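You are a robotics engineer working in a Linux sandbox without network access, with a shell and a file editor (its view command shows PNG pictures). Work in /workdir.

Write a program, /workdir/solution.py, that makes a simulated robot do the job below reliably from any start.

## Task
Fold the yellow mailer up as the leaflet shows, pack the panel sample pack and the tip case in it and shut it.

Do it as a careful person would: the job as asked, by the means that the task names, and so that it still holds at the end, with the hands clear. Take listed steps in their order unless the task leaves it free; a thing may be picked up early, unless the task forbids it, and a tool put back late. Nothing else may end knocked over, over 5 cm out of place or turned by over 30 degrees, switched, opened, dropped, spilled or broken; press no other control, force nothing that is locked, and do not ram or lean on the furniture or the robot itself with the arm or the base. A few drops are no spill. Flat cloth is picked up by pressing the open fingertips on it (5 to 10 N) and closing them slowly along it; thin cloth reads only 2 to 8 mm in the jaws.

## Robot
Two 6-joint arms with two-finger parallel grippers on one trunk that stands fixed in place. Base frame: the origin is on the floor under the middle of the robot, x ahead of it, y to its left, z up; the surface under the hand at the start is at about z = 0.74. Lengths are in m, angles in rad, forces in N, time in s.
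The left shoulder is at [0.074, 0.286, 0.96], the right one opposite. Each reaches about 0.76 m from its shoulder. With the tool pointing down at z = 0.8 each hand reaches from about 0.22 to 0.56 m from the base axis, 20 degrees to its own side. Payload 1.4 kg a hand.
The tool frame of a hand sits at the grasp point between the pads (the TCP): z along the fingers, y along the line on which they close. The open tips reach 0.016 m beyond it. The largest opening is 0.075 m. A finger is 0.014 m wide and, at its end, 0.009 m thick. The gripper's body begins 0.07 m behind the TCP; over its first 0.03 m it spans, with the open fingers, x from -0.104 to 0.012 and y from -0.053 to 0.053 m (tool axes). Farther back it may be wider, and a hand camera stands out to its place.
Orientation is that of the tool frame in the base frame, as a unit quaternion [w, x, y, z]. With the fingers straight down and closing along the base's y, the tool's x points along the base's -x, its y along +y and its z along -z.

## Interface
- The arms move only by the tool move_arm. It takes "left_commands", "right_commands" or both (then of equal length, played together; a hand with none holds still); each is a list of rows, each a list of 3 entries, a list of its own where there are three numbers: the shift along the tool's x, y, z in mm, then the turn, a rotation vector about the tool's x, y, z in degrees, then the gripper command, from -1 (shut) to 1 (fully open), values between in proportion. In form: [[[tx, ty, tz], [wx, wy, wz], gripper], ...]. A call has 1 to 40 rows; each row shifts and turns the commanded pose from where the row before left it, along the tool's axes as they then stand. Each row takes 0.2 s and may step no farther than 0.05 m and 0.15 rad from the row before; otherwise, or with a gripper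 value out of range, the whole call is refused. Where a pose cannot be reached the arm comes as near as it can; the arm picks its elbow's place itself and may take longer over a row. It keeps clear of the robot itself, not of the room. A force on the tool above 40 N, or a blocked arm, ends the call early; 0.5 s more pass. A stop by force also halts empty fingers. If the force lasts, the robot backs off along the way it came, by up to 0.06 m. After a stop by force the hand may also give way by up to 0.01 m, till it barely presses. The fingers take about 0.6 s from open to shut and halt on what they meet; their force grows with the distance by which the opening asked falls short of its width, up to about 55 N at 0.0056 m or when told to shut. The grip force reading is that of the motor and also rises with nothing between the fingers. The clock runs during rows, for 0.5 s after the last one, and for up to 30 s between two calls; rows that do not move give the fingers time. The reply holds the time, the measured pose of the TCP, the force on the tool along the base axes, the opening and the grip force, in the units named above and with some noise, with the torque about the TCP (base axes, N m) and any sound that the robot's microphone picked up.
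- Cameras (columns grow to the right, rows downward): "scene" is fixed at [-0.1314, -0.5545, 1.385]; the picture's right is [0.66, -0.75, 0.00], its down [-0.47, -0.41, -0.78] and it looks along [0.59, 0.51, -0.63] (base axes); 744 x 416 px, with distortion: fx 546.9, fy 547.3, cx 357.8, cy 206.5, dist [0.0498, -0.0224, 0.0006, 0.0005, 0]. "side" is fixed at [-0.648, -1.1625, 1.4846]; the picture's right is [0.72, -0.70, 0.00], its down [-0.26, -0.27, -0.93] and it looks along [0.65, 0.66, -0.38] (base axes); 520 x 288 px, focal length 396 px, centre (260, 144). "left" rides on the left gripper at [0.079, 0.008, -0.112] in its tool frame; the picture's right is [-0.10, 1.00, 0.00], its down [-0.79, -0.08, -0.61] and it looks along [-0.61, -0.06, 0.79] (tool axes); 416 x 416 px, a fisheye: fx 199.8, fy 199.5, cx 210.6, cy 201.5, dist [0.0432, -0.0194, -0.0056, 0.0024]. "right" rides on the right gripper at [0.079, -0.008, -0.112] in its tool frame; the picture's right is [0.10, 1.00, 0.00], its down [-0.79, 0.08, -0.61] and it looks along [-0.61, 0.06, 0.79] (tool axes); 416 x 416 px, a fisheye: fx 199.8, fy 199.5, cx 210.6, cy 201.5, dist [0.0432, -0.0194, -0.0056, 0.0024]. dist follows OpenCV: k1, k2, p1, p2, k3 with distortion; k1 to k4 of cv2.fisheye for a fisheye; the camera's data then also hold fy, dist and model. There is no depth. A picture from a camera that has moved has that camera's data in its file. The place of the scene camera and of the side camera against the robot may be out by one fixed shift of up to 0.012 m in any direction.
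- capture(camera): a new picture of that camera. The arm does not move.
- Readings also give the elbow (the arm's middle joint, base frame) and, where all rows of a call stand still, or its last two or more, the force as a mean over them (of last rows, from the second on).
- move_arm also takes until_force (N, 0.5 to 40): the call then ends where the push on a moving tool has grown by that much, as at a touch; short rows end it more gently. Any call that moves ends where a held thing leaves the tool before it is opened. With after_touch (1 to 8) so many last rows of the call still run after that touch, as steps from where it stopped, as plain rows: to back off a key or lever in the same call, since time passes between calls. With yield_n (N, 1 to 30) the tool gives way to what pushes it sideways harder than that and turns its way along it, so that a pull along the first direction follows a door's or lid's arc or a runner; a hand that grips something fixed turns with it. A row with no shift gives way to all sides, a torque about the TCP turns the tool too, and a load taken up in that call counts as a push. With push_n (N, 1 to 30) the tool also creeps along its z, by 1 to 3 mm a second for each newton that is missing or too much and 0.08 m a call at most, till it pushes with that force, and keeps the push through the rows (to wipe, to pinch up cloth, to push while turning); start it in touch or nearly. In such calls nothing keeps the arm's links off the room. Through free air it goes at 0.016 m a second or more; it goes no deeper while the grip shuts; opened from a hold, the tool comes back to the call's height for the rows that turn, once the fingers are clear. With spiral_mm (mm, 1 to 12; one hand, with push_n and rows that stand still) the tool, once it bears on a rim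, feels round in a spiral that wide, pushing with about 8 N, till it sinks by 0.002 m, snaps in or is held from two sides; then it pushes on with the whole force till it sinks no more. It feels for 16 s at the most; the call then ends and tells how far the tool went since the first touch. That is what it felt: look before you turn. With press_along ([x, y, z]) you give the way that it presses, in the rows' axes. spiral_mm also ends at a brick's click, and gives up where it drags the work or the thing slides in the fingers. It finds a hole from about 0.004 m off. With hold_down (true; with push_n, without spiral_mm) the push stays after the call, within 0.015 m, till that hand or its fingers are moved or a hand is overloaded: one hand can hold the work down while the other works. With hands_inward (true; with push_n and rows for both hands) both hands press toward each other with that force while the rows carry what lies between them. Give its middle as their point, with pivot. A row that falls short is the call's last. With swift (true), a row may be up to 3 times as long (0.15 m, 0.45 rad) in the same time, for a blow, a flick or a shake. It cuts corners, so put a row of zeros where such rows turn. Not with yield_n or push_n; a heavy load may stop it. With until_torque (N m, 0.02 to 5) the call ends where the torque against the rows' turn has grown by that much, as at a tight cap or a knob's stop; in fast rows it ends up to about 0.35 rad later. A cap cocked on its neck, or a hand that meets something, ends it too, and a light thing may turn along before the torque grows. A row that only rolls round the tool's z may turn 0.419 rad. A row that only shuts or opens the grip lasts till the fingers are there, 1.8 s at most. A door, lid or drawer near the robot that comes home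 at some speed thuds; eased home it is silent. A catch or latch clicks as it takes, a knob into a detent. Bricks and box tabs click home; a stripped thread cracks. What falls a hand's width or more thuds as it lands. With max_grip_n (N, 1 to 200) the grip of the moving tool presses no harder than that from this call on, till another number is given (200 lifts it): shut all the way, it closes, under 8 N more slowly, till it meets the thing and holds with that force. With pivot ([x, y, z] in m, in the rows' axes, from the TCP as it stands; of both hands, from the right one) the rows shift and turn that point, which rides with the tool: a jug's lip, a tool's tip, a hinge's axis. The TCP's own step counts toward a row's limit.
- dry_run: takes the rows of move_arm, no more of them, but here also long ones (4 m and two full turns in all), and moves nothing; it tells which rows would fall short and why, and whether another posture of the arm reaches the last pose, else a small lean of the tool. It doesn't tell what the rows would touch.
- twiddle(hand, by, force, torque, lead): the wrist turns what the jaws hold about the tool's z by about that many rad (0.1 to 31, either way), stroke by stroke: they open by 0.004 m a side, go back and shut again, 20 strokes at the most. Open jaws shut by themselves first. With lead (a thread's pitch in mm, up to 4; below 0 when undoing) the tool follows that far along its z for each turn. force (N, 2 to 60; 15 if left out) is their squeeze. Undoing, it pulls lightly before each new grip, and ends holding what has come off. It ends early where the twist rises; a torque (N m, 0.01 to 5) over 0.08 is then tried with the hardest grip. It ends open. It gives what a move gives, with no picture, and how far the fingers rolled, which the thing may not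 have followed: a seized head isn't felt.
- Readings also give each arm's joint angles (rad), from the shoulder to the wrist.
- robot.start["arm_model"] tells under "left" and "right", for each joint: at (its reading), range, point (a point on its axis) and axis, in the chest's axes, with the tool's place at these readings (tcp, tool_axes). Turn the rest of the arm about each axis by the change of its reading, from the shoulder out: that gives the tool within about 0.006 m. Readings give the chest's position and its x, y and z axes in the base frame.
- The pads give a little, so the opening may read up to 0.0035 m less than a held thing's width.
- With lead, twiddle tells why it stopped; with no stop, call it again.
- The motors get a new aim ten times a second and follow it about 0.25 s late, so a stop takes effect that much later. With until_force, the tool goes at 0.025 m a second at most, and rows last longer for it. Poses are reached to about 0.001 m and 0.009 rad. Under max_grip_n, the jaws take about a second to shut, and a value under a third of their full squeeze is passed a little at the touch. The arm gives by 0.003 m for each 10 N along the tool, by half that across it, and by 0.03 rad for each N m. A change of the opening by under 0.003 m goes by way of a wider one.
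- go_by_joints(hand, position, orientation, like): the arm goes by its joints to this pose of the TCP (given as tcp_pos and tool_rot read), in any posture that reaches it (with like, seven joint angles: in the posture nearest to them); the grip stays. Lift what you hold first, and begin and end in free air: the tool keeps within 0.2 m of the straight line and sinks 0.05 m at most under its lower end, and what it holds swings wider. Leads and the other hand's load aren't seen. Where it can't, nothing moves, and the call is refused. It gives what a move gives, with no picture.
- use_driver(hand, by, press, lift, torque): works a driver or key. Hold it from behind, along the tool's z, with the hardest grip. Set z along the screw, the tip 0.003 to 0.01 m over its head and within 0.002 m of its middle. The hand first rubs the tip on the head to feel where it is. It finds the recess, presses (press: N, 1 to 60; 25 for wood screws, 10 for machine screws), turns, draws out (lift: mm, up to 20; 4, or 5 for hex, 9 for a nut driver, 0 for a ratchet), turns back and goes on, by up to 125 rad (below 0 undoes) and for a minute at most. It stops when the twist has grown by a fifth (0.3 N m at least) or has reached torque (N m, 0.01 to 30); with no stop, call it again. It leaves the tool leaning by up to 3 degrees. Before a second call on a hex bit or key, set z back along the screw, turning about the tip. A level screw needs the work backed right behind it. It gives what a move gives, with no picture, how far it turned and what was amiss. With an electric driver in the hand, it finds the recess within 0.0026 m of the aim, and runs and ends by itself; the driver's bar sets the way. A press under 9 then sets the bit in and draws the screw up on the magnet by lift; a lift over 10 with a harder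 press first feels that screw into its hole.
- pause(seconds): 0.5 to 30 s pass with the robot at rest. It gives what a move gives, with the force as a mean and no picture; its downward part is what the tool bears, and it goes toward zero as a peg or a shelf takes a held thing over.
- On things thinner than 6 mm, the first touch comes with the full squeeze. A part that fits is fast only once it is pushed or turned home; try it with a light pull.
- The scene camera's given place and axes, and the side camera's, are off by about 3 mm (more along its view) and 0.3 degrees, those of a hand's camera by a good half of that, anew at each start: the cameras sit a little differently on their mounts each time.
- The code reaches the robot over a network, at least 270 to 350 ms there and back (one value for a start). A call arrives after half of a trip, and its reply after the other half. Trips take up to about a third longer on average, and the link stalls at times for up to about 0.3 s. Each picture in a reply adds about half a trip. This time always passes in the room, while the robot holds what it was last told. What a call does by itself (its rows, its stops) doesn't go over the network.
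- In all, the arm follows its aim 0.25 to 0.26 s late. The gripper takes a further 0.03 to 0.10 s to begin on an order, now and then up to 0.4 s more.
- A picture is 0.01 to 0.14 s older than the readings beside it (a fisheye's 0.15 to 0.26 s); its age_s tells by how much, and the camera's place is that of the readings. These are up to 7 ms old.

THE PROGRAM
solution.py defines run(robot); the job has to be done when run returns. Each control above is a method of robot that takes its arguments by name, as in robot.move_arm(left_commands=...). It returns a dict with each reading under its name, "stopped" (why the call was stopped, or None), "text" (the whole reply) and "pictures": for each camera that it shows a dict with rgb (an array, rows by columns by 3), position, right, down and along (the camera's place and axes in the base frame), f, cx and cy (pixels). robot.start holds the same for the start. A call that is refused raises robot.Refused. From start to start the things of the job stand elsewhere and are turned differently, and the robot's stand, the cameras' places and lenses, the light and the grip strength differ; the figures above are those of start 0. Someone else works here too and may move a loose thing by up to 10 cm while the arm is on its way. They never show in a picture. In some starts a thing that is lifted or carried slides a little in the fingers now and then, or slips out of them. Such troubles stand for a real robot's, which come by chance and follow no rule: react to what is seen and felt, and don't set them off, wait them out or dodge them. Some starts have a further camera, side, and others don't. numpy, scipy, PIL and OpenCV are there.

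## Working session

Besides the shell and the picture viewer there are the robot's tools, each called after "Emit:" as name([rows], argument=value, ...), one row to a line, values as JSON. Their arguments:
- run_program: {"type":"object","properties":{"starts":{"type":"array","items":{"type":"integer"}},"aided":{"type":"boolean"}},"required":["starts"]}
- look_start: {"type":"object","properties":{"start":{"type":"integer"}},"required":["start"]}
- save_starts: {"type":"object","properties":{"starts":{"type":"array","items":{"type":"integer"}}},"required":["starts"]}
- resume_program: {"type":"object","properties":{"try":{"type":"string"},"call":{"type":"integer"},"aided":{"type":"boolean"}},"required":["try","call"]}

Start 0 reads:
t: 0.0
left_tcp_pos: [0.266, 0.062, 1.012]
left_tool_rot: [-0.001, 0.002, 1.0, -0.003]
left_ft_force: [-0.6, -0.5, 0.2]
left_wrist_torque: [-0.05, 0.02, 0.0]
left_gripper_width: 0.0747
left_grasp_force: 0.2
left_joint angles: [0.759, 0.286, 0.0, 1.367, 1.484, 1.564, 0.754]
left_elbow: [0.1288, 0.2349, 1.2134]
right_tcp_pos: [0.3304, -0.2161, 1.0026]
right_tool_rot: [0.001, -0.002, 1.0, 0.003]
right_ft_force: [-0.2, 0.7, -0.2]
right_wrist_torque: [-0.02, 0.0, -0.01]
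right_gripper_width: 0.0751
right_grasp_force: 0.1
right_joint angles: [0.26, 0.204, 0.0, 1.51, 1.421, 1.567, 0.255]
right_elbow: [0.1312, -0.2815, 1.2185]
chest position: [0.0004, 0.0004, 0.9598]
chest axes: [[1.0, 0.0, 0.0], [0.0, 1.0, 0.0], [0.0, 0.0, 1.0]]
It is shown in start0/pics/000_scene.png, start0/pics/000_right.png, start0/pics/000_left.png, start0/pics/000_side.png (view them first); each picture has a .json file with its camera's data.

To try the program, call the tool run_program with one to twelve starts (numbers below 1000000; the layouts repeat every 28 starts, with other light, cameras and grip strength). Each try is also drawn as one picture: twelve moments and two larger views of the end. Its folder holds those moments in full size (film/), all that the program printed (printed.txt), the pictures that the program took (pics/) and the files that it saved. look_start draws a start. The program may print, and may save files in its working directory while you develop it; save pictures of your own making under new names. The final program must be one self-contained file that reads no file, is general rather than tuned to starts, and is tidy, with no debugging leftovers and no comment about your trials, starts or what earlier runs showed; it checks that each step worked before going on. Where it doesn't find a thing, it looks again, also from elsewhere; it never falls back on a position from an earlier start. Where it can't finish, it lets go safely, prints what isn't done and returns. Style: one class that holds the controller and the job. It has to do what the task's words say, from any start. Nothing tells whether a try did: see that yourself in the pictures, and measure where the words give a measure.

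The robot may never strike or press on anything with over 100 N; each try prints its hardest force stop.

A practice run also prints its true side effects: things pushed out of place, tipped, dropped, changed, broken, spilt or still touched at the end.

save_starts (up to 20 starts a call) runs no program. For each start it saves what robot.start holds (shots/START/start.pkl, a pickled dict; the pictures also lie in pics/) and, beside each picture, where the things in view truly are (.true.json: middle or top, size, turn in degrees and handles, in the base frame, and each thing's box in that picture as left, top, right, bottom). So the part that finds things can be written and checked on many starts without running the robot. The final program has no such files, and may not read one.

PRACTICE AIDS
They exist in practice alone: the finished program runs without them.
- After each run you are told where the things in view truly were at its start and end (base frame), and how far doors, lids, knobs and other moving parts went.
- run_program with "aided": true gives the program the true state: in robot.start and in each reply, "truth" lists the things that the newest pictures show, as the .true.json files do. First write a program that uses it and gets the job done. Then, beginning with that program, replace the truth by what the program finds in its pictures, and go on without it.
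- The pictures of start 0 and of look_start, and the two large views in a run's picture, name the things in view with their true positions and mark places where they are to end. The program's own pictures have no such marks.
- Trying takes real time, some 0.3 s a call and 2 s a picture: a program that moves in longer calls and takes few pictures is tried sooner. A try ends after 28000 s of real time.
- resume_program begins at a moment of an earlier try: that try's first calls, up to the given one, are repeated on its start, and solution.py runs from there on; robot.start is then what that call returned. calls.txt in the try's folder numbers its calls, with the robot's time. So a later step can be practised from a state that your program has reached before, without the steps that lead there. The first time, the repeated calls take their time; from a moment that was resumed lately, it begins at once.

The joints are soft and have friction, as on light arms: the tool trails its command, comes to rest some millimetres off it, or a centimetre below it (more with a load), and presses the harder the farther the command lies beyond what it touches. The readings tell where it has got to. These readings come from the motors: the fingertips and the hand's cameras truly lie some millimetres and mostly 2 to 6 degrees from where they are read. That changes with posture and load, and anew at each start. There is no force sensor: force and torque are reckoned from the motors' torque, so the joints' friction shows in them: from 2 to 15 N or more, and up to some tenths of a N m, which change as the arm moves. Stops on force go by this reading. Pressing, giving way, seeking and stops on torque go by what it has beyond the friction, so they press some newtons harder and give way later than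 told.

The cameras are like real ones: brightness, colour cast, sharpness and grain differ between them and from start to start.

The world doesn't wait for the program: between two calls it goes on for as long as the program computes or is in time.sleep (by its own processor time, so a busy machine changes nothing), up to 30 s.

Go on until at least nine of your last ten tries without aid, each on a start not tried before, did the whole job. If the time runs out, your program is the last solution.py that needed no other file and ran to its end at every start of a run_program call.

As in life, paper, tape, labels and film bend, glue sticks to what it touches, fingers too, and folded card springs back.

```bash
cd /workdir; ls -laR . | head -60; nproc; free -g; python3 -c "import cv2, numpy, scipy; print(cv2.__version__, numpy.__version__, scipy.__version__)"
```

```text
.:
total 16
drwxr-xr-x  4 agent agent 4096 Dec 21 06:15 .
drwxr-xr-x 22 root  root  4096 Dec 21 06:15 ..
drwxr-xr-x  2 agent agent 4096 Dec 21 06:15 pics
drwxr-xr-x  3 agent agent 4096 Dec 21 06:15 start0

./pics:
total 8
drwxr-xr-x 2 agent agent 4096 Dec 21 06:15 .
drwxr-xr-x 4 agent agent 4096 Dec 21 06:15 ..

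./start0:
total 12
drwxr-xr-x 3 agent agent 4096 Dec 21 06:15 .
drwxr-xr-x 4 agent agent 4096 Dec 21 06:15 ..
drwxr-xr-x 2 agent agent 4096 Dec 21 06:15 pics

./start0/pics:
total 1100
drwxr-xr-x 2 agent agent   4096 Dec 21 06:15 .
drwxr-xr-x 3 agent agent   4096 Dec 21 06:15 ..
-rw-r--r-- 1 agent agent    277 Jan  1  1970 000_left.json
-rw-r--r-- 1 agent agent 237524 Jan  1  1970 000_left.png
-rw-r--r-- 1 agent agent    275 Jan  1  1970 000_right.json
-rw-r--r-- 1 agent agent 227101 Jan  1  1970 000_right.png
-rw-r--r-- 1 agent agent    277 Jan  1  1970 000_scene.json
-rw-r--r-- 1 agent agent 408380 Jan  1  1970 000_scene.png
-rw-r--r-- 1 agent agent    199 Jan  1  1970 000_side.json
-rw-r--r-- 1 agent agent 221577 Jan  1  1970 000_side.png
2
               total        used        free      shared  buff/cache   available
Mem:               3           0           3           0           0           3
Swap:              0           0           0
4.12.0 2.3.5 1.16.1
```

View /workdir/start0/pics/000_scene.png

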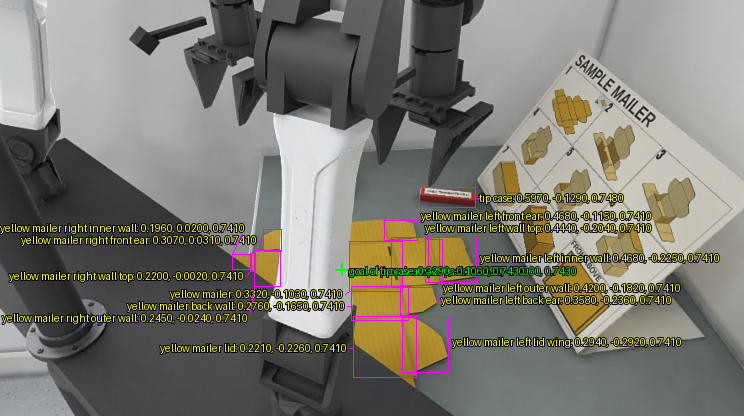

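View /workdir/start0/pics/000_right.png

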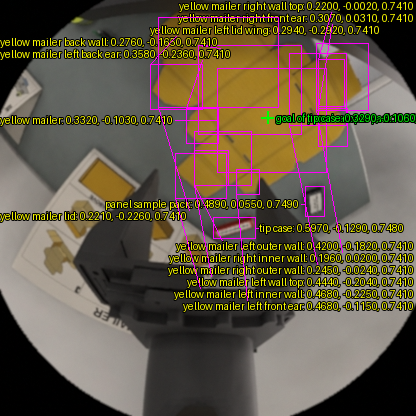

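View /workdir/start0/pics/000_left.png

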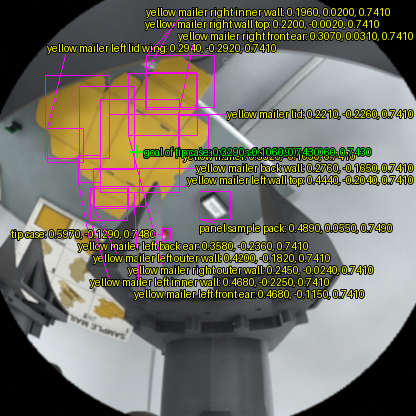

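View /workdir/start0/pics/000_side.png

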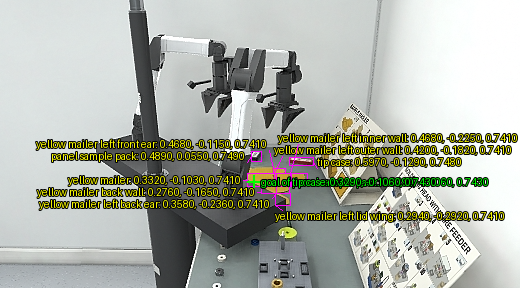

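Emit:
save_starts(starts=[0,1,2,3,4,5,6,7,8,9,10,11,12,13,14,15,16,17,18,19])

```text
shots/0: start.pkl, pics/000_scene.true.json, pics/000_right.true.json, pics/000_left.true.json, pics/000_side.true.json
shots/1: start.pkl, pics/000_scene.true.json, pics/000_right.true.json, pics/000_left.true.json, pics/000_side.true.json
shots/2: start.pkl, pics/000_scene.true.json, pics/000_right.true.json, pics/000_left.true.json, pics/000_side.true.json
shots/3: start.pkl, pics/000_scene.true.json, pics/000_right.true.json, pics/000_left.true.json, pics/000_side.true.json
shots/4: start.pkl, pics/000_scene.true.json, pics/000_right.true.json, pics/000_left.true.json, pics/000_side.true.json
shots/5: start.pkl, pics/000_scene.true.json, pics/000_right.true.json, pics/000_left.true.json, pics/000_side.true.json
shots/6: start.pkl, pics/000_scene.true.json, pics/000_right.true.json, pics/000_left.true.json, pics/000_side.true.json
start 7: the simulator could not run this start; take another
shots/8: start.pkl, pics/000_scene.true.json, pics/000_right.true.json, pics/000_left.true.json, pics/000_side.true.json
shots/9: start.pkl, pics/000_scene.true.json, pics/000_right.true.json, pics/000_left.true.json, pics/000_side.true.json
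shots/10: start.pkl, pics/000_scene.true.json, pics/000_right.true.json, pics/000_left.true.json, pics/000_side.true.json
shots/11: start.pkl, pics/000_scene.true.json, pics/000_right.true.json, pics/000_left.true.json, pics/000_side.true.json
shots/12: start.pkl, pics/000_scene.true.json, pics/000_right.true.json, pics/000_left.true.json, pics/000_side.true.json
shots/13: start.pkl, pics/000_scene.true.json, pics/000_right.true.json, pics/000_left.true.json, pics/000_side.true.json
shots/14: start.pkl, pics/000_scene.true.json, pics/000_right.true.json, pics/000_left.true.json, pics/000_side.true.json
shots/15: start.pkl, pics/000_scene.true.json, pics/000_right.true.json, pics/000_left.true.json, pics/000_side.true.json
shots/16: start.pkl, pics/000_scene.true.json, pics/000_right.true.json, pics/000_left.true.json, pics/000_side.true.json
shots/17: start.pkl, pics/000_scene.true.json, pics/000_right.true.json, pics/000_left.true.json, pics/000_side.true.json
shots/18: start.pkl, pics/000_scene.true.json, pics/000_right.true.json, pics/000_left.true.json, pics/000_side.true.json
shots/19: start.pkl, pics/000_scene.true.json, pics/000_right.true.json, pics/000_left.true.json, pics/000_side.true.json
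```

```bash
cd /workdir; cat start0/pics/*.json; ls -R shots | head -40; cat shots/0/pics/*scene*.true.json
```

```text
{"position": [0.1874, 0.0722, 1.1244], "right": [0.1027, 0.9947, -0.0081], "down": [0.7876, -0.0763, 0.6115], "along": [0.6077, -0.0692, -0.7912], "f": 199.8, "cx": 210.6, "cy": 201.5, "fy": 199.5, "dist": [0.0432, -0.0194, -0.0056, 0.0024], "model": "fisheye", "age_s": 0.243}{"position": [0.2526, -0.2234, 1.1147], "right": [-0.1023, 0.9948, 0.005], "down": [0.7843, 0.0776, 0.6155], "along": [0.6119, 0.0669, -0.7882], "f": 199.8, "cx": 210.6, "cy": 201.5, "fy": 199.5, "dist": [0.0432, -0.0194, -0.0056, 0.0024], "model": "fisheye", "age_s": 0.217}{"position": [-0.1314, -0.5545, 1.385], "right": [0.6574, -0.7536, 0.0], "down": [-0.4715, -0.4113, -0.7801], "along": [0.5879, 0.5128, -0.6257], "f": 546.9, "cx": 357.8, "cy": 206.5, "fy": 547.3, "dist": [0.0498, -0.0224, 0.0006, 0.0005, 0], "model": "radial", "age_s": 0.053}{"position": [-0.648, -1.1625, 1.4846], "right": [0.7173, -0.6967, 0.0], "down": [-0.2617, -0.2694, -0.9268], "along": [0.6457, 0.6648, -0.3756], "f": 395.6, "cx": 260.0, "cy": 144.0, "age_s": 0.069}shots:
0
1
10
11
12
13
14
15
16
17
18
19
2
3
4
5
6
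8
9

shots/0:
pics
start.pkl

shots/0/pics:
000_left.json
000_left.png
000_left.true.json
000_right.json
000_right.png
000_right.true.json
000_scene.json
000_scene.png
000_scene.true.json
000_side.json
000_side.png
000_side.true.json

shots/1:
{"time_s": 0.0, "things": [{"name": "yellow mailer", "centre": [0.332, -0.103, 0.741], "size": [0.176, 0.108, 0.003], "yaw": 138.0, "tilt": 0, "foot_top_z": [0.74, 0.743], "box": [349, 241, 402, 291]}, {"name": "panel sample pack", "centre": [0.489, 0.055, 0.749], "size": [0.066, 0.044, 0.018], "yaw": 30.0, "tilt": 0, "foot_top_z": [0.74, 0.758]}, {"name": "yellow mailer inside", "top": [0.329, -0.106, 0.743], "size": [0.132, 0.081], "yaw": 138.0}, {"name": "tip case", "centre": [0.597, -0.129, 0.748], "size": [0.104, 0.026, 0.017], "yaw": 121.0, "tilt": 0, "foot_top_z": [0.74, 0.757], "box": [419, 187, 475, 207]}, {"name": "yellow mailer left back ear", "centre": [0.358, -0.236, 0.741], "handles": [[0.374, -0.246, 0.741]], "moves": "turns", "axis": [-0.67, -0.74, 0.0], "pivot": [0.339, -0.222, 0.741], "now": 0.0, "shut_open": [90.0, 0.0], "box": [400, 285, 437, 315]}, {"name": "yellow mailer back wall", "centre": [0.276, -0.165, 0.741], "moves": "turns", "axis": [-0.74, 0.67, 0.0], "pivot": [0.296, -0.143, 0.741], "now": -0.0, "shut_open": [90.0, 0.0], "box": [351, 286, 408, 320]}, {"name": "yellow mailer left lid wing", "centre": [0.294, -0.292, 0.741], "handles": [[0.302, -0.314, 0.741]], "moves": "turns", "axis": [-0.67, -0.74, 0.0], "pivot": [0.28, -0.276, 0.741], "now": 0.0, "shut_open": [90.0, 0.0], "box": [402, 317, 448, 372]}, {"name": "yellow mailer right front ear", "centre": [0.307, 0.031, 0.741], "handles": [[0.29, 0.04, 0.741]], "moves": "turns", "axis": [0.67, 0.74, 0.0], "pivot": [0.326, 0.017, 0.741], "now": -0.0,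 "shut_open": [90.0, 0.0], "box": [263, 229, 281, 251]}, {"name": "yellow mailer left outer wall", "centre": [0.42, -0.182, 0.741], "moves": "turns", "axis": [-0.67, -0.74, 0.0], "pivot": [0.398, -0.162, 0.741], "now": -0.0, "shut_open": [90.0, 0.0], "box": [391, 237, 439, 287]}, {"name": "yellow mailer right wall top", "centre": [0.22, -0.002, 0.741], "moves": "turns", "axis": [0.67, 0.74, 0.0], "pivot": [0.223, -0.004, 0.741], "now": -0.0, "shut_open": [90.0, 0.0], "box": [250, 253, 255, 271]}, {"name": "yellow mailer right inner wall", "centre": [0.196, 0.02, 0.741], "handles": [[0.18, 0.034, 0.741]], "moves": "turns", "axis": [0.67, 0.74, 0.0], "pivot": [0.218, 0.001, 0.741], "now": -0.0, "shut_open": [90.0, 0.0], "box": [232, 254, 251, 269]}, {"name": "yellow mailer lid", "centre": [0.221, -0.226, 0.741], "moves": "turns", "axis": [-0.74, 0.67, 0.0], "pivot": [0.256, -0.187, 0.741], "now": -0.0, "shut_open": [90.0, 0.0], "box": [353, 316, 416, 377]}, {"name": "yellow mailer right outer wall", "centre": [0.245, -0.024, 0.741], "moves": "turns", "axis": [0.67, 0.74, 0.0], "pivot": [0.267, -0.044, 0.741], "now": -0.0, "shut_open": [90.0, 0.0], "box": [254, 250, 280, 286]}, {"name": "yellow mailer left wall top", "centre": [0.444, -0.204, 0.741], "moves": "turns", "axis": [-0.67, -0.74, 0.0], "pivot": [0.442, -0.201, 0.741], "now": 0.0, "shut_open": [90.0, 0.0], "box": [425, 239, 442, 282]}, {"name": "yellow mailer left inner wall", "centre": [0.468, -0.225, 0.741], "handles": [[0.484, -0.24, 0.741]], "moves": "turns", "axis": [-0.67, -0.74, 0.0], "pivot": [0.447, -0.206, 0.741], "now": 0.0, "shut_open": [90.0, 0.0], "box": [428, 237, 476, 282]}, {"name": "yellow mailer left front ear", "centre": [0.468, -0.115, 0.741], "handles": [[0.479, -0.13, 0.741]], "moves": "turns",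 "axis": [-0.67, -0.74, 0.0], "pivot": [0.452, -0.097, 0.741], "now": -0.0, "shut_open": [90.0, 0.0], "box": [384, 220, 417, 240]}]}
```

Emit:
save_starts(starts=[20,21,22,23,24,25,26,27,35,28,29])

```text
shots/20: start.pkl, pics/000_scene.true.json, pics/000_right.true.json, pics/000_left.true.json, pics/000_side.true.json
shots/21: start.pkl, pics/000_scene.true.json, pics/000_right.true.json, pics/000_left.true.json, pics/000_side.true.json
shots/22: start.pkl, pics/000_scene.true.json, pics/000_right.true.json, pics/000_left.true.json, pics/000_side.true.json
shots/23: start.pkl, pics/000_scene.true.json, pics/000_right.true.json, pics/000_left.true.json, pics/000_side.true.json
shots/24: start.pkl, pics/000_scene.true.json, pics/000_right.true.json, pics/000_left.true.json, pics/000_side.true.json
shots/25: start.pkl, pics/000_scene.true.json, pics/000_right.true.json, pics/000_left.true.json, pics/000_side.true.json
shots/26: start.pkl, pics/000_scene.true.json, pics/000_right.true.json, pics/000_left.true.json, pics/000_side.true.json
shots/27: start.pkl, pics/000_scene.true.json, pics/000_right.true.json, pics/000_left.true.json, pics/000_side.true.json
start 35: the simulator could not run this start; take another
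shots/28: start.pkl, pics/000_scene.true.json, pics/000_right.true.json, pics/000_left.true.json, pics/000_side.true.json
shots/29: start.pkl, pics/000_scene.true.json, pics/000_right.true.json, pics/000_left.true.json, pics/000_side.true.json
```

```bash
cd /workdir; python3 -c "
import pickle,json
s=pickle.load(open('shots/0/start.pkl','rb'))
for k,v in s.items():
    if k=='pictures':
        for c,p in v.items(): print(c,{a:(b if a!='rgb' else b.shape) for a,b in p.items()})
    else: print(k,v)
for c in ['left','right']:
  t=json.load(open(f'shots/0/pics/000_{c}.true.json'))
  for x in t['things']: print(x)
  print()
"

```

```text
stopped None
text t: 0.0
left_tcp_pos: [0.266, 0.062, 1.012]
left_tool_rot: [-0.001, 0.002, 1.0, -0.003]
left_ft_force: [-0.6, -0.5, 0.2]
left_wrist_torque: [-0.05, 0.02, 0.0]
left_gripper_width: 0.0747
left_grasp_force: 0.2
left_joint angles: [0.759, 0.286, 0.0, 1.367, 1.484, 1.564, 0.754]
left_elbow: [0.1288, 0.2349, 1.2134]
right_tcp_pos: [0.3304, -0.2161, 1.0026]
right_tool_rot: [0.001, -0.002, 1.0, 0.003]
right_ft_force: [-0.2, 0.7, -0.2]
right_wrist_torque: [-0.02, 0.0, -0.01]
right_gripper_width: 0.0751
right_grasp_force: 0.1
right_joint angles: [0.26, 0.204, 0.0, 1.51, 1.421, 1.567, 0.255]
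right_elbow: [0.1312, -0.2815, 1.2185]
chest position: [0.0004, 0.0004, 0.9598]
chest axes: [[1.0, 0.0, 0.0], [0.0, 1.0, 0.0], [0.0, 0.0, 1.0]]
t 0.0
left_tcp_pos [0.266, 0.062, 1.012]
left_tool_rot [-0.001, 0.002, 1.0, -0.003]
left_ft_force [-0.6, -0.5, 0.2]
left_wrist_torque [-0.05, 0.02, 0.0]
left_gripper_width 0.0747
left_grasp_force 0.2
left_joint angles [0.759, 0.286, 0.0, 1.367, 1.484, 1.564, 0.754]
left_elbow [0.1288, 0.2349, 1.2134]
right_tcp_pos [0.3304, -0.2161, 1.0026]
right_tool_rot [0.001, -0.002, 1.0, 0.003]
right_ft_force [-0.2, 0.7, -0.2]
right_wrist_torque [-0.02, 0.0, -0.01]
right_gripper_width 0.0751
right_grasp_force 0.1
right_joint angles [0.26, 0.204, 0.0, 1.51, 1.421, 1.567, 0.255]
right_elbow [0.1312, -0.2815, 1.2185]
chest position [0.0004, 0.0004, 0.9598]
chest axes [[1.0, 0.0, 0.0], [0.0, 1.0, 0.0], [0.0, 0.0, 1.0]]
scene {'position': array([-0.1314, -0.5545,  1.385 ]), 'right': array([ 0.6574, -0.7536,  0.    ]), 'down': array([-0.4715, -0.4113, -0.7801]), 'along': array([ 0.5879,  0.5128, -0.6257]), 'f': 546.9, 'cx': 357.8, 'cy': 206.5, 'fy': 547.3, 'dist': array([ 0.0498, -0.0224,  0.0006,  0.0005,  0.    ]), 'model': 'radial', 'age_s': 0.053, 'rgb': (416, 744, 3)}
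right {'position': array([ 0.2526, -0.2234,  1.1147]), 'right': array([-0.1023,  0.9948,  0.005 ]), 'down': array([0.7843, 0.0776, 0.6155]), 'along': array([ 0.6119,  0.0669, -0.7882]), 'f': 199.8, 'cx': 210.6, 'cy': 201.5, 'fy': 199.5, 'dist': array([ 0.0432, -0.0194, -0.0056,  0.0024]), 'model': 'fisheye', 'age_s': 0.217, 'rgb': (416, 416, 3)}
left {'position': array([0.1874, 0.0722, 1.1244]), 'right': array([ 0.1027,  0.9947, -0.0081]), 'down': array([ 0.7876, -0.0763,  0.6115]), 'along': array([ 0.6077, -0.0692, -0.7912]), 'f': 199.8, 'cx': 210.6, 'cy': 201.5, 'fy': 199.5, 'dist': array([ 0.0432, -0.0194, -0.0056,  0.0024]), 'model': 'fisheye', 'age_s': 0.243, 'rgb': (416, 416, 3)}
side {'position': array([-0.648 , -1.1625,  1.4846]), 'right': array([ 0.7173, -0.6967,  0.    ]), 'down': array([-0.2617, -0.2694, -0.9268]), 'along': array([ 0.6457,  0.6648, -0.3756]), 'f': 395.6, 'cx': 260.0, 'cy': 144.0, 'age_s': 0.069, 'rgb': (288, 520, 3)}
{'name': 'yellow mailer', 'centre': [0.332, -0.103, 0.741], 'size': [0.176, 0.108, 0.003], 'yaw': 138.0, 'tilt': 0, 'foot_top_z': [0.74, 0.743], 'box': [100, 99, 179, 192]}
{'name': 'panel sample pack', 'centre': [0.489, 0.055, 0.749], 'size': [0.066, 0.044, 0.018], 'yaw': 30.0, 'tilt': 0, 'foot_top_z': [0.74, 0.758], 'box': [199, 191, 230, 219]}
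{'name': 'yellow mailer inside', 'top': [0.329, -0.106, 0.743], 'size': [0.132, 0.081], 'yaw': 138.0}
{'name': 'tip case', 'centre': [0.597, -0.129, 0.748], 'size': [0.104, 0.026, 0.017], 'yaw': 121.0, 'tilt': 0, 'foot_top_z': [0.74, 0.757], 'box': [162, 228, 170, 240]}
{'name': 'yellow mailer left back ear', 'centre': [0.358, -0.236, 0.741], 'handles': [[0.374, -0.246, 0.741]], 'moves': 'turns', 'axis': [-0.67, -0.74, 0.0], 'pivot': [0.339, -0.222, 0.741], 'now': 0.0, 'shut_open': [90.0, 0.0], 'box': [78, 155, 100, 182]}
{'name': 'yellow mailer back wall', 'centre': [0.276, -0.165, 0.741], 'moves': 'turns', 'axis': [-0.74, 0.67, 0.0], 'pivot': [0.296, -0.143, 0.741], 'now': -0.0, 'shut_open': [90.0, 0.0], 'box': [79, 86, 134, 169]}
{'name': 'yellow mailer left lid wing', 'centre': [0.294, -0.292, 0.741], 'handles': [[0.302, -0.314, 0.741]], 'moves': 'turns', 'axis': [-0.67, -0.74, 0.0], 'pivot': [0.28, -0.276, 0.741], 'now': 0.0, 'shut_open': [90.0, 0.0], 'box': [47, 128, 83, 162]}
{'name': 'yellow mailer right front ear', 'centre': [0.307, 0.031, 0.741], 'handles': [[0.29, 0.04, 0.741]], 'moves': 'turns', 'axis': [0.67, 0.74, 0.0], 'pivot': [0.326, 0.017, 0.741], 'now': -0.0, 'shut_open': [90.0, 0.0], 'box': [178, 115, 208, 150]}
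{'name': 'yellow mailer left outer wall', 'centre': [0.42, -0.182, 0.741], 'moves': 'turns', 'axis': [-0.67, -0.74, 0.0], 'pivot': [0.398, -0.162, 0.741], 'now': -0.0, 'shut_open': [90.0, 0.0], 'box': [93, 168, 139, 206]}
{'name': 'yellow mailer right wall top', 'centre': [0.22, -0.002, 0.741], 'moves': 'turns', 'axis': [0.67, 0.74, 0.0], 'pivot': [0.223, -0.004, 0.741], 'now': -0.0, 'shut_open': [90.0, 0.0], 'box': [145, 72, 196, 109]}
{'name': 'yellow mailer right inner wall', 'centre': [0.196, 0.02, 0.741], 'handles': [[0.18, 0.034, 0.741]], 'moves': 'turns', 'axis': [0.67, 0.74, 0.0], 'pivot': [0.218, 0.001, 0.741], 'now': -0.0, 'shut_open': [90.0, 0.0], 'box': [146, 55, 214, 107]}
{'name': 'yellow mailer lid', 'centre': [0.221, -0.226, 0.741], 'moves': 'turns', 'axis': [-0.74, 0.67, 0.0], 'pivot': [0.256, -0.187, 0.741], 'now': -0.0, 'shut_open': [90.0, 0.0], 'box': [45, 75, 109, 158]}
{'name': 'yellow mailer right outer wall', 'centre': [0.245, -0.024, 0.741], 'moves': 'turns', 'axis': [0.67, 0.74, 0.0], 'pivot': [0.267, -0.044, 0.741], 'now': -0.0, 'shut_open': [90.0, 0.0], 'box': [128, 73, 197, 135]}
{'name': 'yellow mailer left wall top', 'centre': [0.444, -0.204, 0.741], 'moves': 'turns', 'axis': [-0.67, -0.74, 0.0], 'pivot': [0.442, -0.201, 0.741], 'now': 0.0, 'shut_open': [90.0, 0.0], 'box': [94, 186, 128, 208]}
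{'name': 'yellow mailer left inner wall', 'centre': [0.468, -0.225, 0.741], 'handles': [[0.484, -0.24, 0.741]], 'moves': 'turns', 'axis': [-0.67, -0.74, 0.0], 'pivot': [0.447, -0.206, 0.741], 'now': 0.0, 'shut_open': [90.0, 0.0], 'box': [90, 188, 127, 220]}
{'name': 'yellow mailer left front ear', 'centre': [0.468, -0.115, 0.741], 'handles': [[0.479, -0.13, 0.741]], 'moves': 'turns', 'axis': [-0.67, -0.74, 0.0], 'pivot': [0.452, -0.097, 0.741], 'now': -0.0, 'shut_open': [90.0, 0.0], 'box': [134, 192, 145, 206]}

{'name': 'yellow mailer', 'centre': [0.332, -0.103, 0.741], 'size': [0.176, 0.108, 0.003], 'yaw': 138.0, 'tilt': 0, 'foot_top_z': [0.74, 0.743], 'box': [217, 68, 326, 172]}
{'name': 'panel sample pack', 'centre': [0.489, 0.055, 0.749], 'size': [0.066, 0.044, 0.018], 'yaw': 30.0, 'tilt': 0, 'foot_top_z': [0.74, 0.758], 'box': [305, 186, 324, 216]}
{'name': 'yellow mailer inside', 'top': [0.329, -0.106, 0.743], 'size': [0.132, 0.081], 'yaw': 138.0}
{'name': 'tip case', 'centre': [0.597, -0.129, 0.748], 'size': [0.104, 0.026, 0.017], 'yaw': 121.0, 'tilt': 0, 'foot_top_z': [0.74, 0.757], 'box': [213, 217, 255, 238]}
{'name': 'yellow mailer left back ear', 'centre': [0.358, -0.236, 0.741], 'handles': [[0.374, -0.246, 0.741]], 'moves': 'turns', 'axis': [-0.67, -0.74, 0.0], 'pivot': [0.339, -0.222, 0.741], 'now': 0.0, 'shut_open': [90.0, 0.0], 'box': [186, 108, 218, 143]}
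{'name': 'yellow mailer back wall', 'centre': [0.276, -0.165, 0.741], 'moves': 'turns', 'axis': [-0.74, 0.67, 0.0], 'pivot': [0.296, -0.143, 0.741], 'now': -0.0, 'shut_open': [90.0, 0.0], 'box': [198, 45, 301, 134]}
{'name': 'yellow mailer left lid wing', 'centre': [0.294, -0.292, 0.741], 'handles': [[0.302, -0.314, 0.741]], 'moves': 'turns', 'axis': [-0.67, -0.74, 0.0], 'pivot': [0.28, -0.276, 0.741], 'now': 0.0, 'shut_open': [90.0, 0.0], 'box': [150, 64, 202, 109]}
{'name': 'yellow mailer right front ear', 'centre': [0.307, 0.031, 0.741], 'handles': [[0.29, 0.04, 0.741]], 'moves': 'turns', 'axis': [0.67, 0.74, 0.0], 'pivot': [0.326, 0.017, 0.741], 'now': -0.0, 'shut_open': [90.0, 0.0], 'box': [318, 108, 347, 146]}
{'name': 'yellow mailer left outer wall', 'centre': [0.42, -0.182, 0.741], 'moves': 'turns', 'axis': [-0.67, -0.74, 0.0], 'pivot': [0.398, -0.162, 0.741], 'now': -0.0, 'shut_open': [90.0, 0.0], 'box': [194, 131, 251, 185]}
{'name': 'yellow mailer right wall top', 'centre': [0.22, -0.002, 0.741], 'moves': 'turns', 'axis': [0.67, 0.74, 0.0], 'pivot': [0.223, -0.004, 0.741], 'now': -0.0, 'shut_open': [90.0, 0.0], 'box': [318, 59, 344, 106]}
{'name': 'yellow mailer right inner wall', 'centre': [0.196, 0.02, 0.741], 'handles': [[0.18, 0.034, 0.741]], 'moves': 'turns', 'axis': [0.67, 0.74, 0.0], 'pivot': [0.218, 0.001, 0.741], 'now': -0.0, 'shut_open': [90.0, 0.0], 'box': [316, 43, 368, 110]}
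{'name': 'yellow mailer lid', 'centre': [0.221, -0.226, 0.741], 'moves': 'turns', 'axis': [-0.74, 0.67, 0.0], 'pivot': [0.256, -0.187, 0.741], 'now': -0.0, 'shut_open': [90.0, 0.0], 'box': [158, 17, 278, 107]}
{'name': 'yellow mailer right outer wall', 'centre': [0.245, -0.024, 0.741], 'moves': 'turns', 'axis': [0.67, 0.74, 0.0], 'pivot': [0.267, -0.044, 0.741], 'now': -0.0, 'shut_open': [90.0, 0.0], 'box': [289, 53, 346, 125]}
{'name': 'yellow mailer left wall top', 'centre': [0.444, -0.204, 0.741], 'moves': 'turns', 'axis': [-0.67, -0.74, 0.0], 'pivot': [0.442, -0.201, 0.741], 'now': 0.0, 'shut_open': [90.0, 0.0], 'box': [194, 150, 228, 185]}
{'name': 'yellow mailer left inner wall', 'centre': [0.468, -0.225, 0.741], 'handles': [[0.484, -0.24, 0.741]], 'moves': 'turns', 'axis': [-0.67, -0.74, 0.0], 'pivot': [0.447, -0.206, 0.741], 'now': 0.0, 'shut_open': [90.0, 0.0], 'box': [175, 153, 226, 198]}
{'name': 'yellow mailer left front ear', 'centre': [0.468, -0.115, 0.741], 'handles': [[0.479, -0.13, 0.741]], 'moves': 'turns', 'axis': [-0.67, -0.74, 0.0], 'pivot': [0.452, -0.097, 0.741], 'now': -0.0, 'shut_open': [90.0, 0.0], 'box': [236, 169, 259, 194]}
```

```bash
cd /workdir; mkdir -p v; python3 -c "
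from PIL import Image
im=Image.open('shots/0/pics/000_scene.png'); im.resize((1488,832),Image.LANCZOS).save('v/a.png')
"

```

```text
(no output)
```

View /workdir/v/a.png

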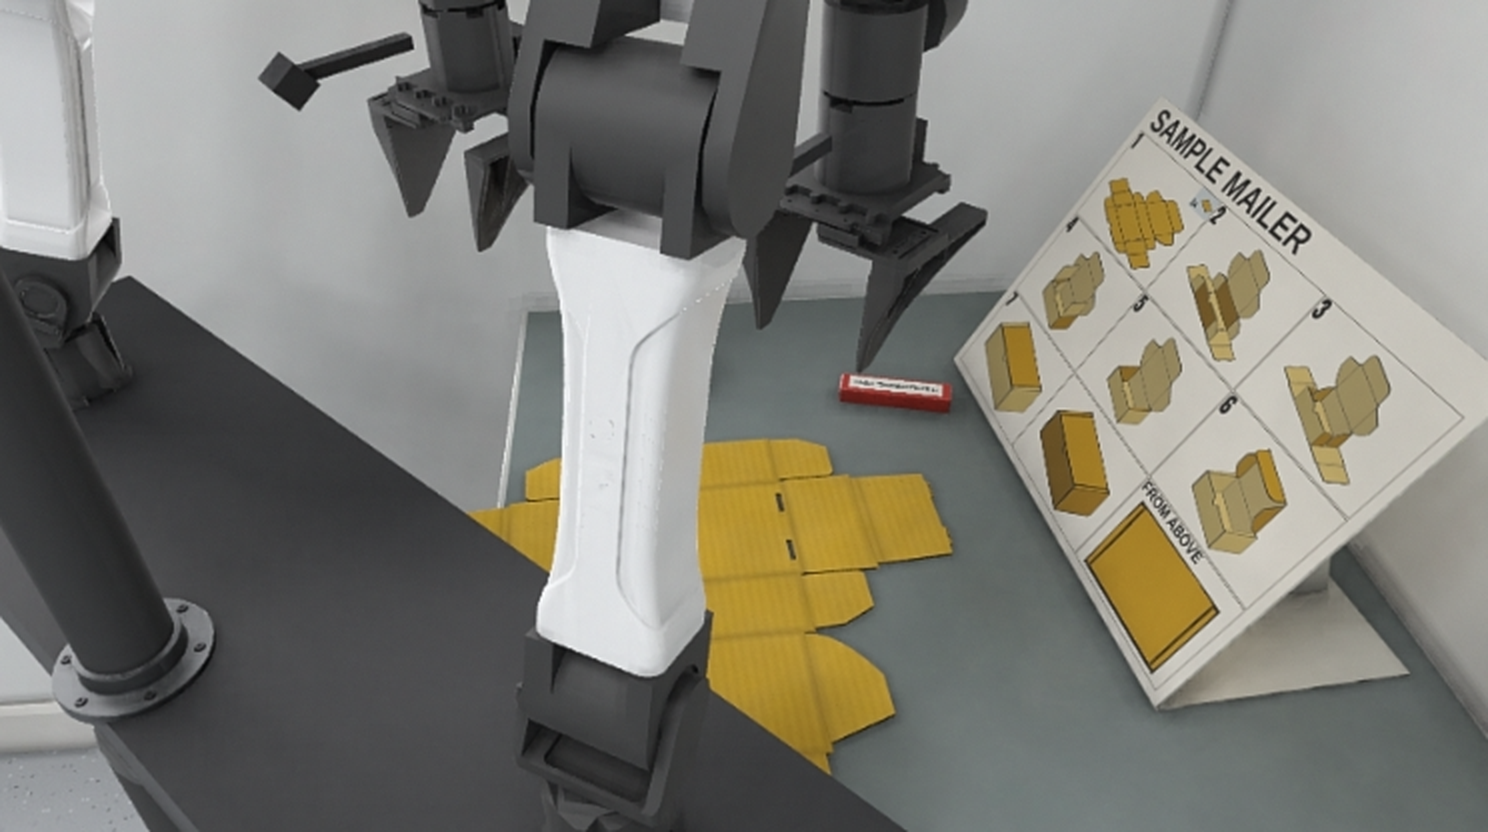

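```bash
cd /workdir; python3 -c "
import pickle,json,glob,os
import numpy as np
for s in sorted(int(x) for x in os.listdir('shots')):
    th={}
    for c in ['scene','left','right','side']:
        f=f'shots/{s}/pics/000_{c}.true.json'
        if os.path.exists(f):
            for x in json.load(open(f))['things']: th[x['name']]=x
    st=pickle.load(open(f'shots/{s}/start.pkl','rb'))
    print(s, [ (k,v['centre'],v['size'],v['yaw']) for k,v in th.items() if 'size' in v and 'centre' in v], st['left_tcp_pos'],st['right_tcp_pos'],st['chest position'], list(st['pictures']))
    if s==0: print(st.keys()); print(list(th))
"
python3 -c "
from PIL import Image
import os
ss=sorted(int(x) for x in os.listdir('/workdir/shots'))
for n,part in enumerate([ss[:15],ss[15:]]):
  W=Image.new('RGB',(3*620,5*347))
  for i,s in enumerate(part):
    W.paste(Image.open(f'/workdir/shots/{s}/pics/000_scene.png').resize((620,347)),((i%3)*620,(i//3)*347))
  W.save(f'/workdir/v/m{n}.png')
"

```

```text
0 [('yellow mailer', [0.332, -0.103, 0.741], [0.176, 0.108, 0.003], 138.0), ('panel sample pack', [0.489, 0.055, 0.749], [0.066, 0.044, 0.018], 30.0), ('tip case', [0.597, -0.129, 0.748], [0.104, 0.026, 0.017], 121.0)] [0.266, 0.062, 1.012] [0.3304, -0.2161, 1.0026] [0.0004, 0.0004, 0.9598] ['scene', 'right', 'left', 'side']
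dict_keys(['stopped', 'text', 't', 'left_tcp_pos', 'left_tool_rot', 'left_ft_force', 'left_wrist_torque', 'left_gripper_width', 'left_grasp_force', 'left_joint angles', 'left_elbow', 'right_tcp_pos', 'right_tool_rot', 'right_ft_force', 'right_wrist_torque', 'right_gripper_width', 'right_grasp_force', 'right_joint angles', 'right_elbow', 'chest position', 'chest axes', 'pictures'])
['yellow mailer', 'panel sample pack', 'yellow mailer inside', 'tip case', 'yellow mailer left back ear', 'yellow mailer back wall', 'yellow mailer left lid wing', 'yellow mailer right front ear', 'yellow mailer left outer wall', 'yellow mailer right wall top', 'yellow mailer right inner wall', 'yellow mailer lid', 'yellow mailer right outer wall', 'yellow mailer left wall top', 'yellow mailer left inner wall', 'yellow mailer left front ear']
1 [('yellow mailer', [0.287, -0.122, 0.741], [0.176, 0.108, 0.003], -132.0), ('panel sample pack', [0.623, -0.005, 0.749], [0.066, 0.044, 0.018], -141.0), ('tip case', [0.505, -0.025, 0.748], [0.104, 0.026, 0.017], 100.0)] [0.3202, 0.0924, 0.9773] [0.3367, -0.2061, 0.9529] [0.0013, 0.0007, 0.9596] ['scene', 'right', 'left', 'side']
2 [('yellow mailer', [0.264, -0.273, 0.741], [0.176, 0.108, 0.003], -97.0), ('panel sample pack', [0.328, -0.032, 0.749], [0.066, 0.044, 0.018], 83.0), ('tip case', [0.451, -0.114, 0.748], [0.104, 0.026, 0.017], 148.0)] [0.2669, -0.0529, 0.9535] [0.2657, -0.2926, 1.0306] [-0.0006, 0.0001, 0.9594] ['scene', 'right', 'left', 'side']
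3 [('yellow mailer', [0.36, -0.335, 0.742], [0.176, 0.108, 0.003], -141.0), ('panel sample pack', [0.449, -0.022, 0.749], [0.066, 0.044, 0.018], 42.0), ('tip case', [0.634, -0.064, 0.748], [0.104, 0.026, 0.017], 105.0)] [0.2743, 0.008, 0.9526] [0.3227, -0.3478, 0.9878] [-0.0002, 0.001, 0.9597] ['scene', 'right', 'left', 'side']
4 [('yellow mailer', [0.41, -0.002, 0.744], [0.176, 0.108, 0.003], -107.0), ('panel sample pack', [0.35, 0.218, 0.749], [0.066, 0.044, 0.018], 174.0), ('tip case', [0.49, 0.281, 0.748], [0.104, 0.026, 0.017], -126.0)] [0.3383, 0.2733, 0.9533] [0.2642, -0.066, 1.0101] [-0.0, -0.0014, 0.9597] ['scene', 'right', 'left', 'side']
5 [('yellow mailer', [0.462, -0.11, 0.741], [0.176, 0.108, 0.003], -165.0), ('panel sample pack', [0.52, 0.07, 0.749], [0.066, 0.044, 0.018], 154.0), ('tip case', [0.578, 0.113, 0.748], [0.104, 0.026, 0.017], 145.0)] [0.3153, 0.1082, 0.9515] [0.3596, -0.1621, 0.9507] [0.0003, -0.0008, 0.9603] ['scene', 'right', 'left', 'side']
6 [('yellow mailer', [0.323, -0.022, 0.741], [0.176, 0.108, 0.003], -117.0), ('panel sample pack', [0.323, 0.189, 0.749], [0.066, 0.044, 0.018], 59.0), ('tip case', [0.482, 0.252, 0.748], [0.104, 0.026, 0.017], -38.0)] [0.2849, 0.1737, 1.0235] [0.2688, -0.0552, 1.0055] [0.0, -0.0001, 0.9603] ['scene', 'right', 'left', 'side']
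8 [('yellow mailer', [0.339, -0.149, 0.741], [0.176, 0.108, 0.003], -176.0), ('panel sample pack', [0.571, -0.202, 0.749], [0.066, 0.044, 0.018], 76.0), ('tip case', [0.466, 0.027, 0.748], [0.104, 0.026, 0.017], 135.0)] [0.2722, 0.0279, 0.953] [0.3182, -0.2341, 0.9801] [-0.0003, -0.0005, 0.9603] ['scene', 'right', 'left', 'side']
9 [('yellow mailer', [0.316, -0.138, 0.741], [0.176, 0.108, 0.003], -108.0), ('panel sample pack', [0.489, 0.114, 0.749], [0.066, 0.044, 0.018], -43.0), ('tip case', [0.663, -0.067, 0.748], [0.104, 0.026, 0.017], 39.0)] [0.2696, 0.0537, 0.9509] [0.2913, -0.1626, 0.9801] [0.0006, 0.001, 0.9599] ['scene', 'right', 'left', 'side']
10 [('yellow mailer', [0.263, -0.205, 0.741], [0.176, 0.108, 0.003], -154.0), ('panel sample pack', [0.421, 0.041, 0.749], [0.066, 0.044, 0.018], 19.0), ('tip case', [0.571, -0.113, 0.748], [0.104, 0.026, 0.017], 89.0)] [0.2707, 0.0261, 0.953] [0.3297, -0.3392, 1.0002] [-0.0007, 0.0, 0.9599] ['scene', 'right', 'left', 'side']
11 [('yellow mailer', [0.376, -0.081, 0.741], [0.176, 0.108, 0.003], -175.0), ('panel sample pack', [0.507, 0.083, 0.749], [0.066, 0.044, 0.018], -157.0), ('tip case', [0.684, -0.05, 0.748], [0.104, 0.026, 0.017], -174.0)] [0.2583, 0.0885, 1.0121] [0.2914, -0.1616, 1.02] [-0.0006, 0.0006, 0.9595] ['scene', 'right', 'left', 'side']
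12 [('yellow mailer', [0.345, -0.197, 0.741], [0.176, 0.108, 0.003], 159.0), ('panel sample pack', [0.386, 0.01, 0.749], [0.066, 0.044, 0.018], -131.0), ('tip case', [0.537, 0.001, 0.748], [0.104, 0.026, 0.017], 105.0)] [0.268, 0.0548, 0.9524] [0.2978, -0.2603, 0.9968] [-0.0, 0.0009, 0.961] ['scene', 'right', 'left', 'side']
13 [('yellow mailer', [0.309, -0.202, 0.741], [0.176, 0.108, 0.003], -170.0), ('panel sample pack', [0.581, -0.087, 0.749], [0.066, 0.044, 0.018], -70.0), ('tip case', [0.615, 0.028, 0.748], [0.104, 0.026, 0.017], 167.0)] [0.2734, 0.018, 0.953] [0.3742, -0.2957, 0.953] [-0.0001, -0.0003, 0.9601] ['scene', 'right', 'left', 'side']
14 [('yellow mailer', [0.309, -0.195, 0.741], [0.176, 0.108, 0.003], -138.0), ('panel sample pack', [0.531, -0.033, 0.749], [0.066, 0.044, 0.018], -98.0), ('tip case', [0.659, -0.073, 0.748], [0.104, 0.026, 0.017], 156.0)] [0.2735, 0.0178, 0.954] [0.3117, -0.243, 1.0283] [0.0003, -0.0008, 0.9594] ['scene', 'right', 'left', 'side']
15 [('yellow mailer', [0.276, -0.243, 0.743], [0.176, 0.108, 0.003], 175.0), ('panel sample pack', [0.375, 0.059, 0.749], [0.066, 0.044, 0.018], -88.0), ('tip case', [0.583, -0.118, 0.748], [0.104, 0.026, 0.017], -136.0), ('leaflet', [0.448, -0.468, 0.873], [0.42, 0.193, 0.265], -133.0)] [0.2723, -0.024, 0.9524] [0.2882, -0.2703, 1.0039] [0.0006, -0.0009, 0.9601] ['scene', 'right', 'left', 'side']
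16 [('yellow mailer', [0.308, -0.127, 0.741], [0.176, 0.108, 0.003], -136.0), ('panel sample pack', [0.489, 0.072, 0.749], [0.066, 0.044, 0.018], -80.0), ('tip case', [0.524, -0.039, 0.748], [0.104, 0.026, 0.017], -121.0)] [0.2707, 0.0345, 0.9532] [0.3163, -0.2353, 0.9789] [-0.0, 0.001, 0.9606] ['scene', 'right', 'left', 'side']
17 [('yellow mailer', [0.313, -0.295, 0.741], [0.176, 0.108, 0.003], -126.0), ('panel sample pack', [0.494, 0.061, 0.749], [0.066, 0.044, 0.018], 113.0), ('tip case', [0.649, -0.11, 0.748], [0.104, 0.026, 0.017], 110.0)] [0.2714, -0.0314, 0.9535] [0.2859, -0.325, 1.0061] [0.0012, 0.0011, 0.9598] ['scene', 'right', 'left', 'side']
18 [('yellow mailer', [0.314, -0.193, 0.741], [0.176, 0.108, 0.003], -93.0), ('panel sample pack', [0.445, 0.128, 0.749], [0.066, 0.044, 0.018], -23.0), ('tip case', [0.557, -0.006, 0.748], [0.104, 0.026, 0.017], -94.0)] [0.2722, 0.0198, 0.9526] [0.3245, -0.2256, 0.9519] [-0.0001, -0.0009, 0.9591] ['scene', 'right', 'left', 'side']
19 [('yellow mailer', [0.417, -0.006, 0.741], [0.176, 0.108, 0.003], -122.0), ('panel sample pack', [0.506, 0.271, 0.749], [0.066, 0.044, 0.018], -19.0), ('tip case', [0.562, 0.352, 0.748], [0.104, 0.026, 0.017], 23.0), ('brake nut', [0.395, -0.28, 0.747], [0.025, 0.025, 0.014], -90.0)] [0.3076, 0.2469, 0.9535] [0.2698, -0.0471, 0.9527] [0.0006, 0.0001, 0.9598] ['scene', 'right', 'left', 'side']
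20 [('yellow mailer', [0.241, -0.28, 0.741], [0.176, 0.108, 0.003], -163.0), ('panel sample pack', [0.465, -0.054, 0.749], [0.066, 0.044, 0.018], 54.0), ('tip case', [0.554, -0.124, 0.748], [0.104, 0.026, 0.017], -175.0)] [0.2727, -0.0042, 0.953] [0.3086, -0.3306, 0.9539] [0.0001, -0.0005, 0.9602] ['scene', 'right', 'left', 'side']
21 [('yellow mailer', [0.238, -0.217, 0.741], [0.176, 0.108, 0.003], 114.0), ('panel sample pack', [0.477, -0.065, 0.749], [0.066, 0.044, 0.018], -57.0), ('tip case', [0.329, -0.004, 0.748], [0.104, 0.026, 0.017], -165.0), ('leaflet', [0.542, -0.466, 0.873], [0.42, 0.193, 0.265], -140.0)] [0.2731, -0.0085, 0.953] [0.3256, -0.3509, 0.9523] [-0.0006, 0.0004, 0.961] ['scene', 'right', 'left', 'side']
22 [('yellow mailer', [0.323, -0.167, 0.741], [0.176, 0.108, 0.003], -135.0), ('panel sample pack', [0.544, -0.098, 0.749], [0.066, 0.044, 0.018], 53.0), ('tip case', [0.35, 0.063, 0.748], [0.104, 0.026, 0.017], -68.0)] [0.2697, 0.0277, 0.9528] [0.2908, -0.2643, 1.009] [0.0002, -0.0009, 0.9602] ['scene', 'right', 'left', 'side']
23 [('yellow mailer', [0.296, -0.217, 0.741], [0.176, 0.108, 0.003], 12.0), ('panel sample pack', [0.584, -0.087, 0.749], [0.066, 0.044, 0.018], 38.0), ('tip case', [0.492, 0.032, 0.748], [0.104, 0.026, 0.017], 39.0)] [0.2737, 0.0004, 0.9522] [0.3532, -0.349, 0.9527] [-0.0003, -0.0003, 0.9602] ['scene', 'right', 'left', 'side']
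24 [('yellow mailer', [0.398, -0.156, 0.741], [0.176, 0.108, 0.003], -148.0), ('panel sample pack', [0.55, 0.115, 0.749], [0.066, 0.044, 0.018], 170.0), ('tip case', [0.737, -0.101, 0.748], [0.104, 0.026, 0.017], 7.0), ('brake nut', [0.223, -0.407, 0.747], [0.025, 0.025, 0.014], -135.0), ('driver card', [0.297, -0.46, 0.76], [0.04, 0.012, 0.04], -130.0)] [0.3184, 0.1043, 0.981] [0.3427, -0.2655, 1.0065] [-0.0005, 0.0006, 0.9598] ['scene', 'right', 'left', 'side']
25 [('yellow mailer', [0.391, -0.099, 0.741], [0.176, 0.108, 0.003], -131.0), ('panel sample pack', [0.621, 0.09, 0.749], [0.066, 0.044, 0.018], 174.0), ('tip case', [0.669, 0.011, 0.748], [0.104, 0.026, 0.017], -128.0)] [0.3122, 0.1187, 0.9868] [0.3045, -0.1387, 0.9812] [0.0001, 0.001, 0.9607] ['scene', 'right', 'left', 'side']
26 [('yellow mailer', [0.253, -0.22, 0.741], [0.176, 0.108, 0.003], -111.0), ('panel sample pack', [0.472, -0.032, 0.749], [0.066, 0.044, 0.018], -151.0), ('tip case', [0.552, -0.1, 0.748], [0.104, 0.026, 0.017], -139.0)] [0.2725, -0.0074, 0.9532] [0.3134, -0.3477, 0.9522] [-0.0009, 0.0003, 0.9585] ['scene', 'right', 'left', 'side']
27 [('yellow mailer', [0.236, -0.142, 0.741], [0.176, 0.108, 0.003], -167.0), ('panel sample pack', [0.52, -0.019, 0.749], [0.066, 0.044, 0.018], -46.0), ('tip case', [0.6, -0.097, 0.748], [0.104, 0.026, 0.017], 159.0)] [0.2731, 0.0205, 0.9525] [0.3391, -0.2644, 0.9532] [-0.001, -0.0002, 0.9594] ['scene', 'right', 'left', 'side']
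28 [('yellow mailer', [0.332, -0.103, 0.741], [0.176, 0.108, 0.003], 138.0), ('panel sample pack', [0.489, 0.055, 0.749], [0.066, 0.044, 0.018], 29.0), ('tip case', [0.597, -0.129, 0.748], [0.104, 0.026, 0.017], 121.0)] [0.3248, 0.083, 0.9522] [0.3345, -0.2108, 0.9529] [0.0004, 0.0004, 0.9599] ['scene', 'right', 'left', 'side']
29 [('yellow mailer', [0.287, -0.122, 0.741], [0.176, 0.108, 0.003], -132.0), ('panel sample pack', [0.623, -0.005, 0.749], [0.066, 0.044, 0.018], -141.0), ('tip case', [0.505, -0.025, 0.748], [0.104, 0.026, 0.017], 100.0)] [0.3217, 0.0876, 0.9524] [0.3282, -0.2205, 0.9531] [0.0005, 0.0005, 0.9609] ['scene', 'right', 'left', 'side']
```

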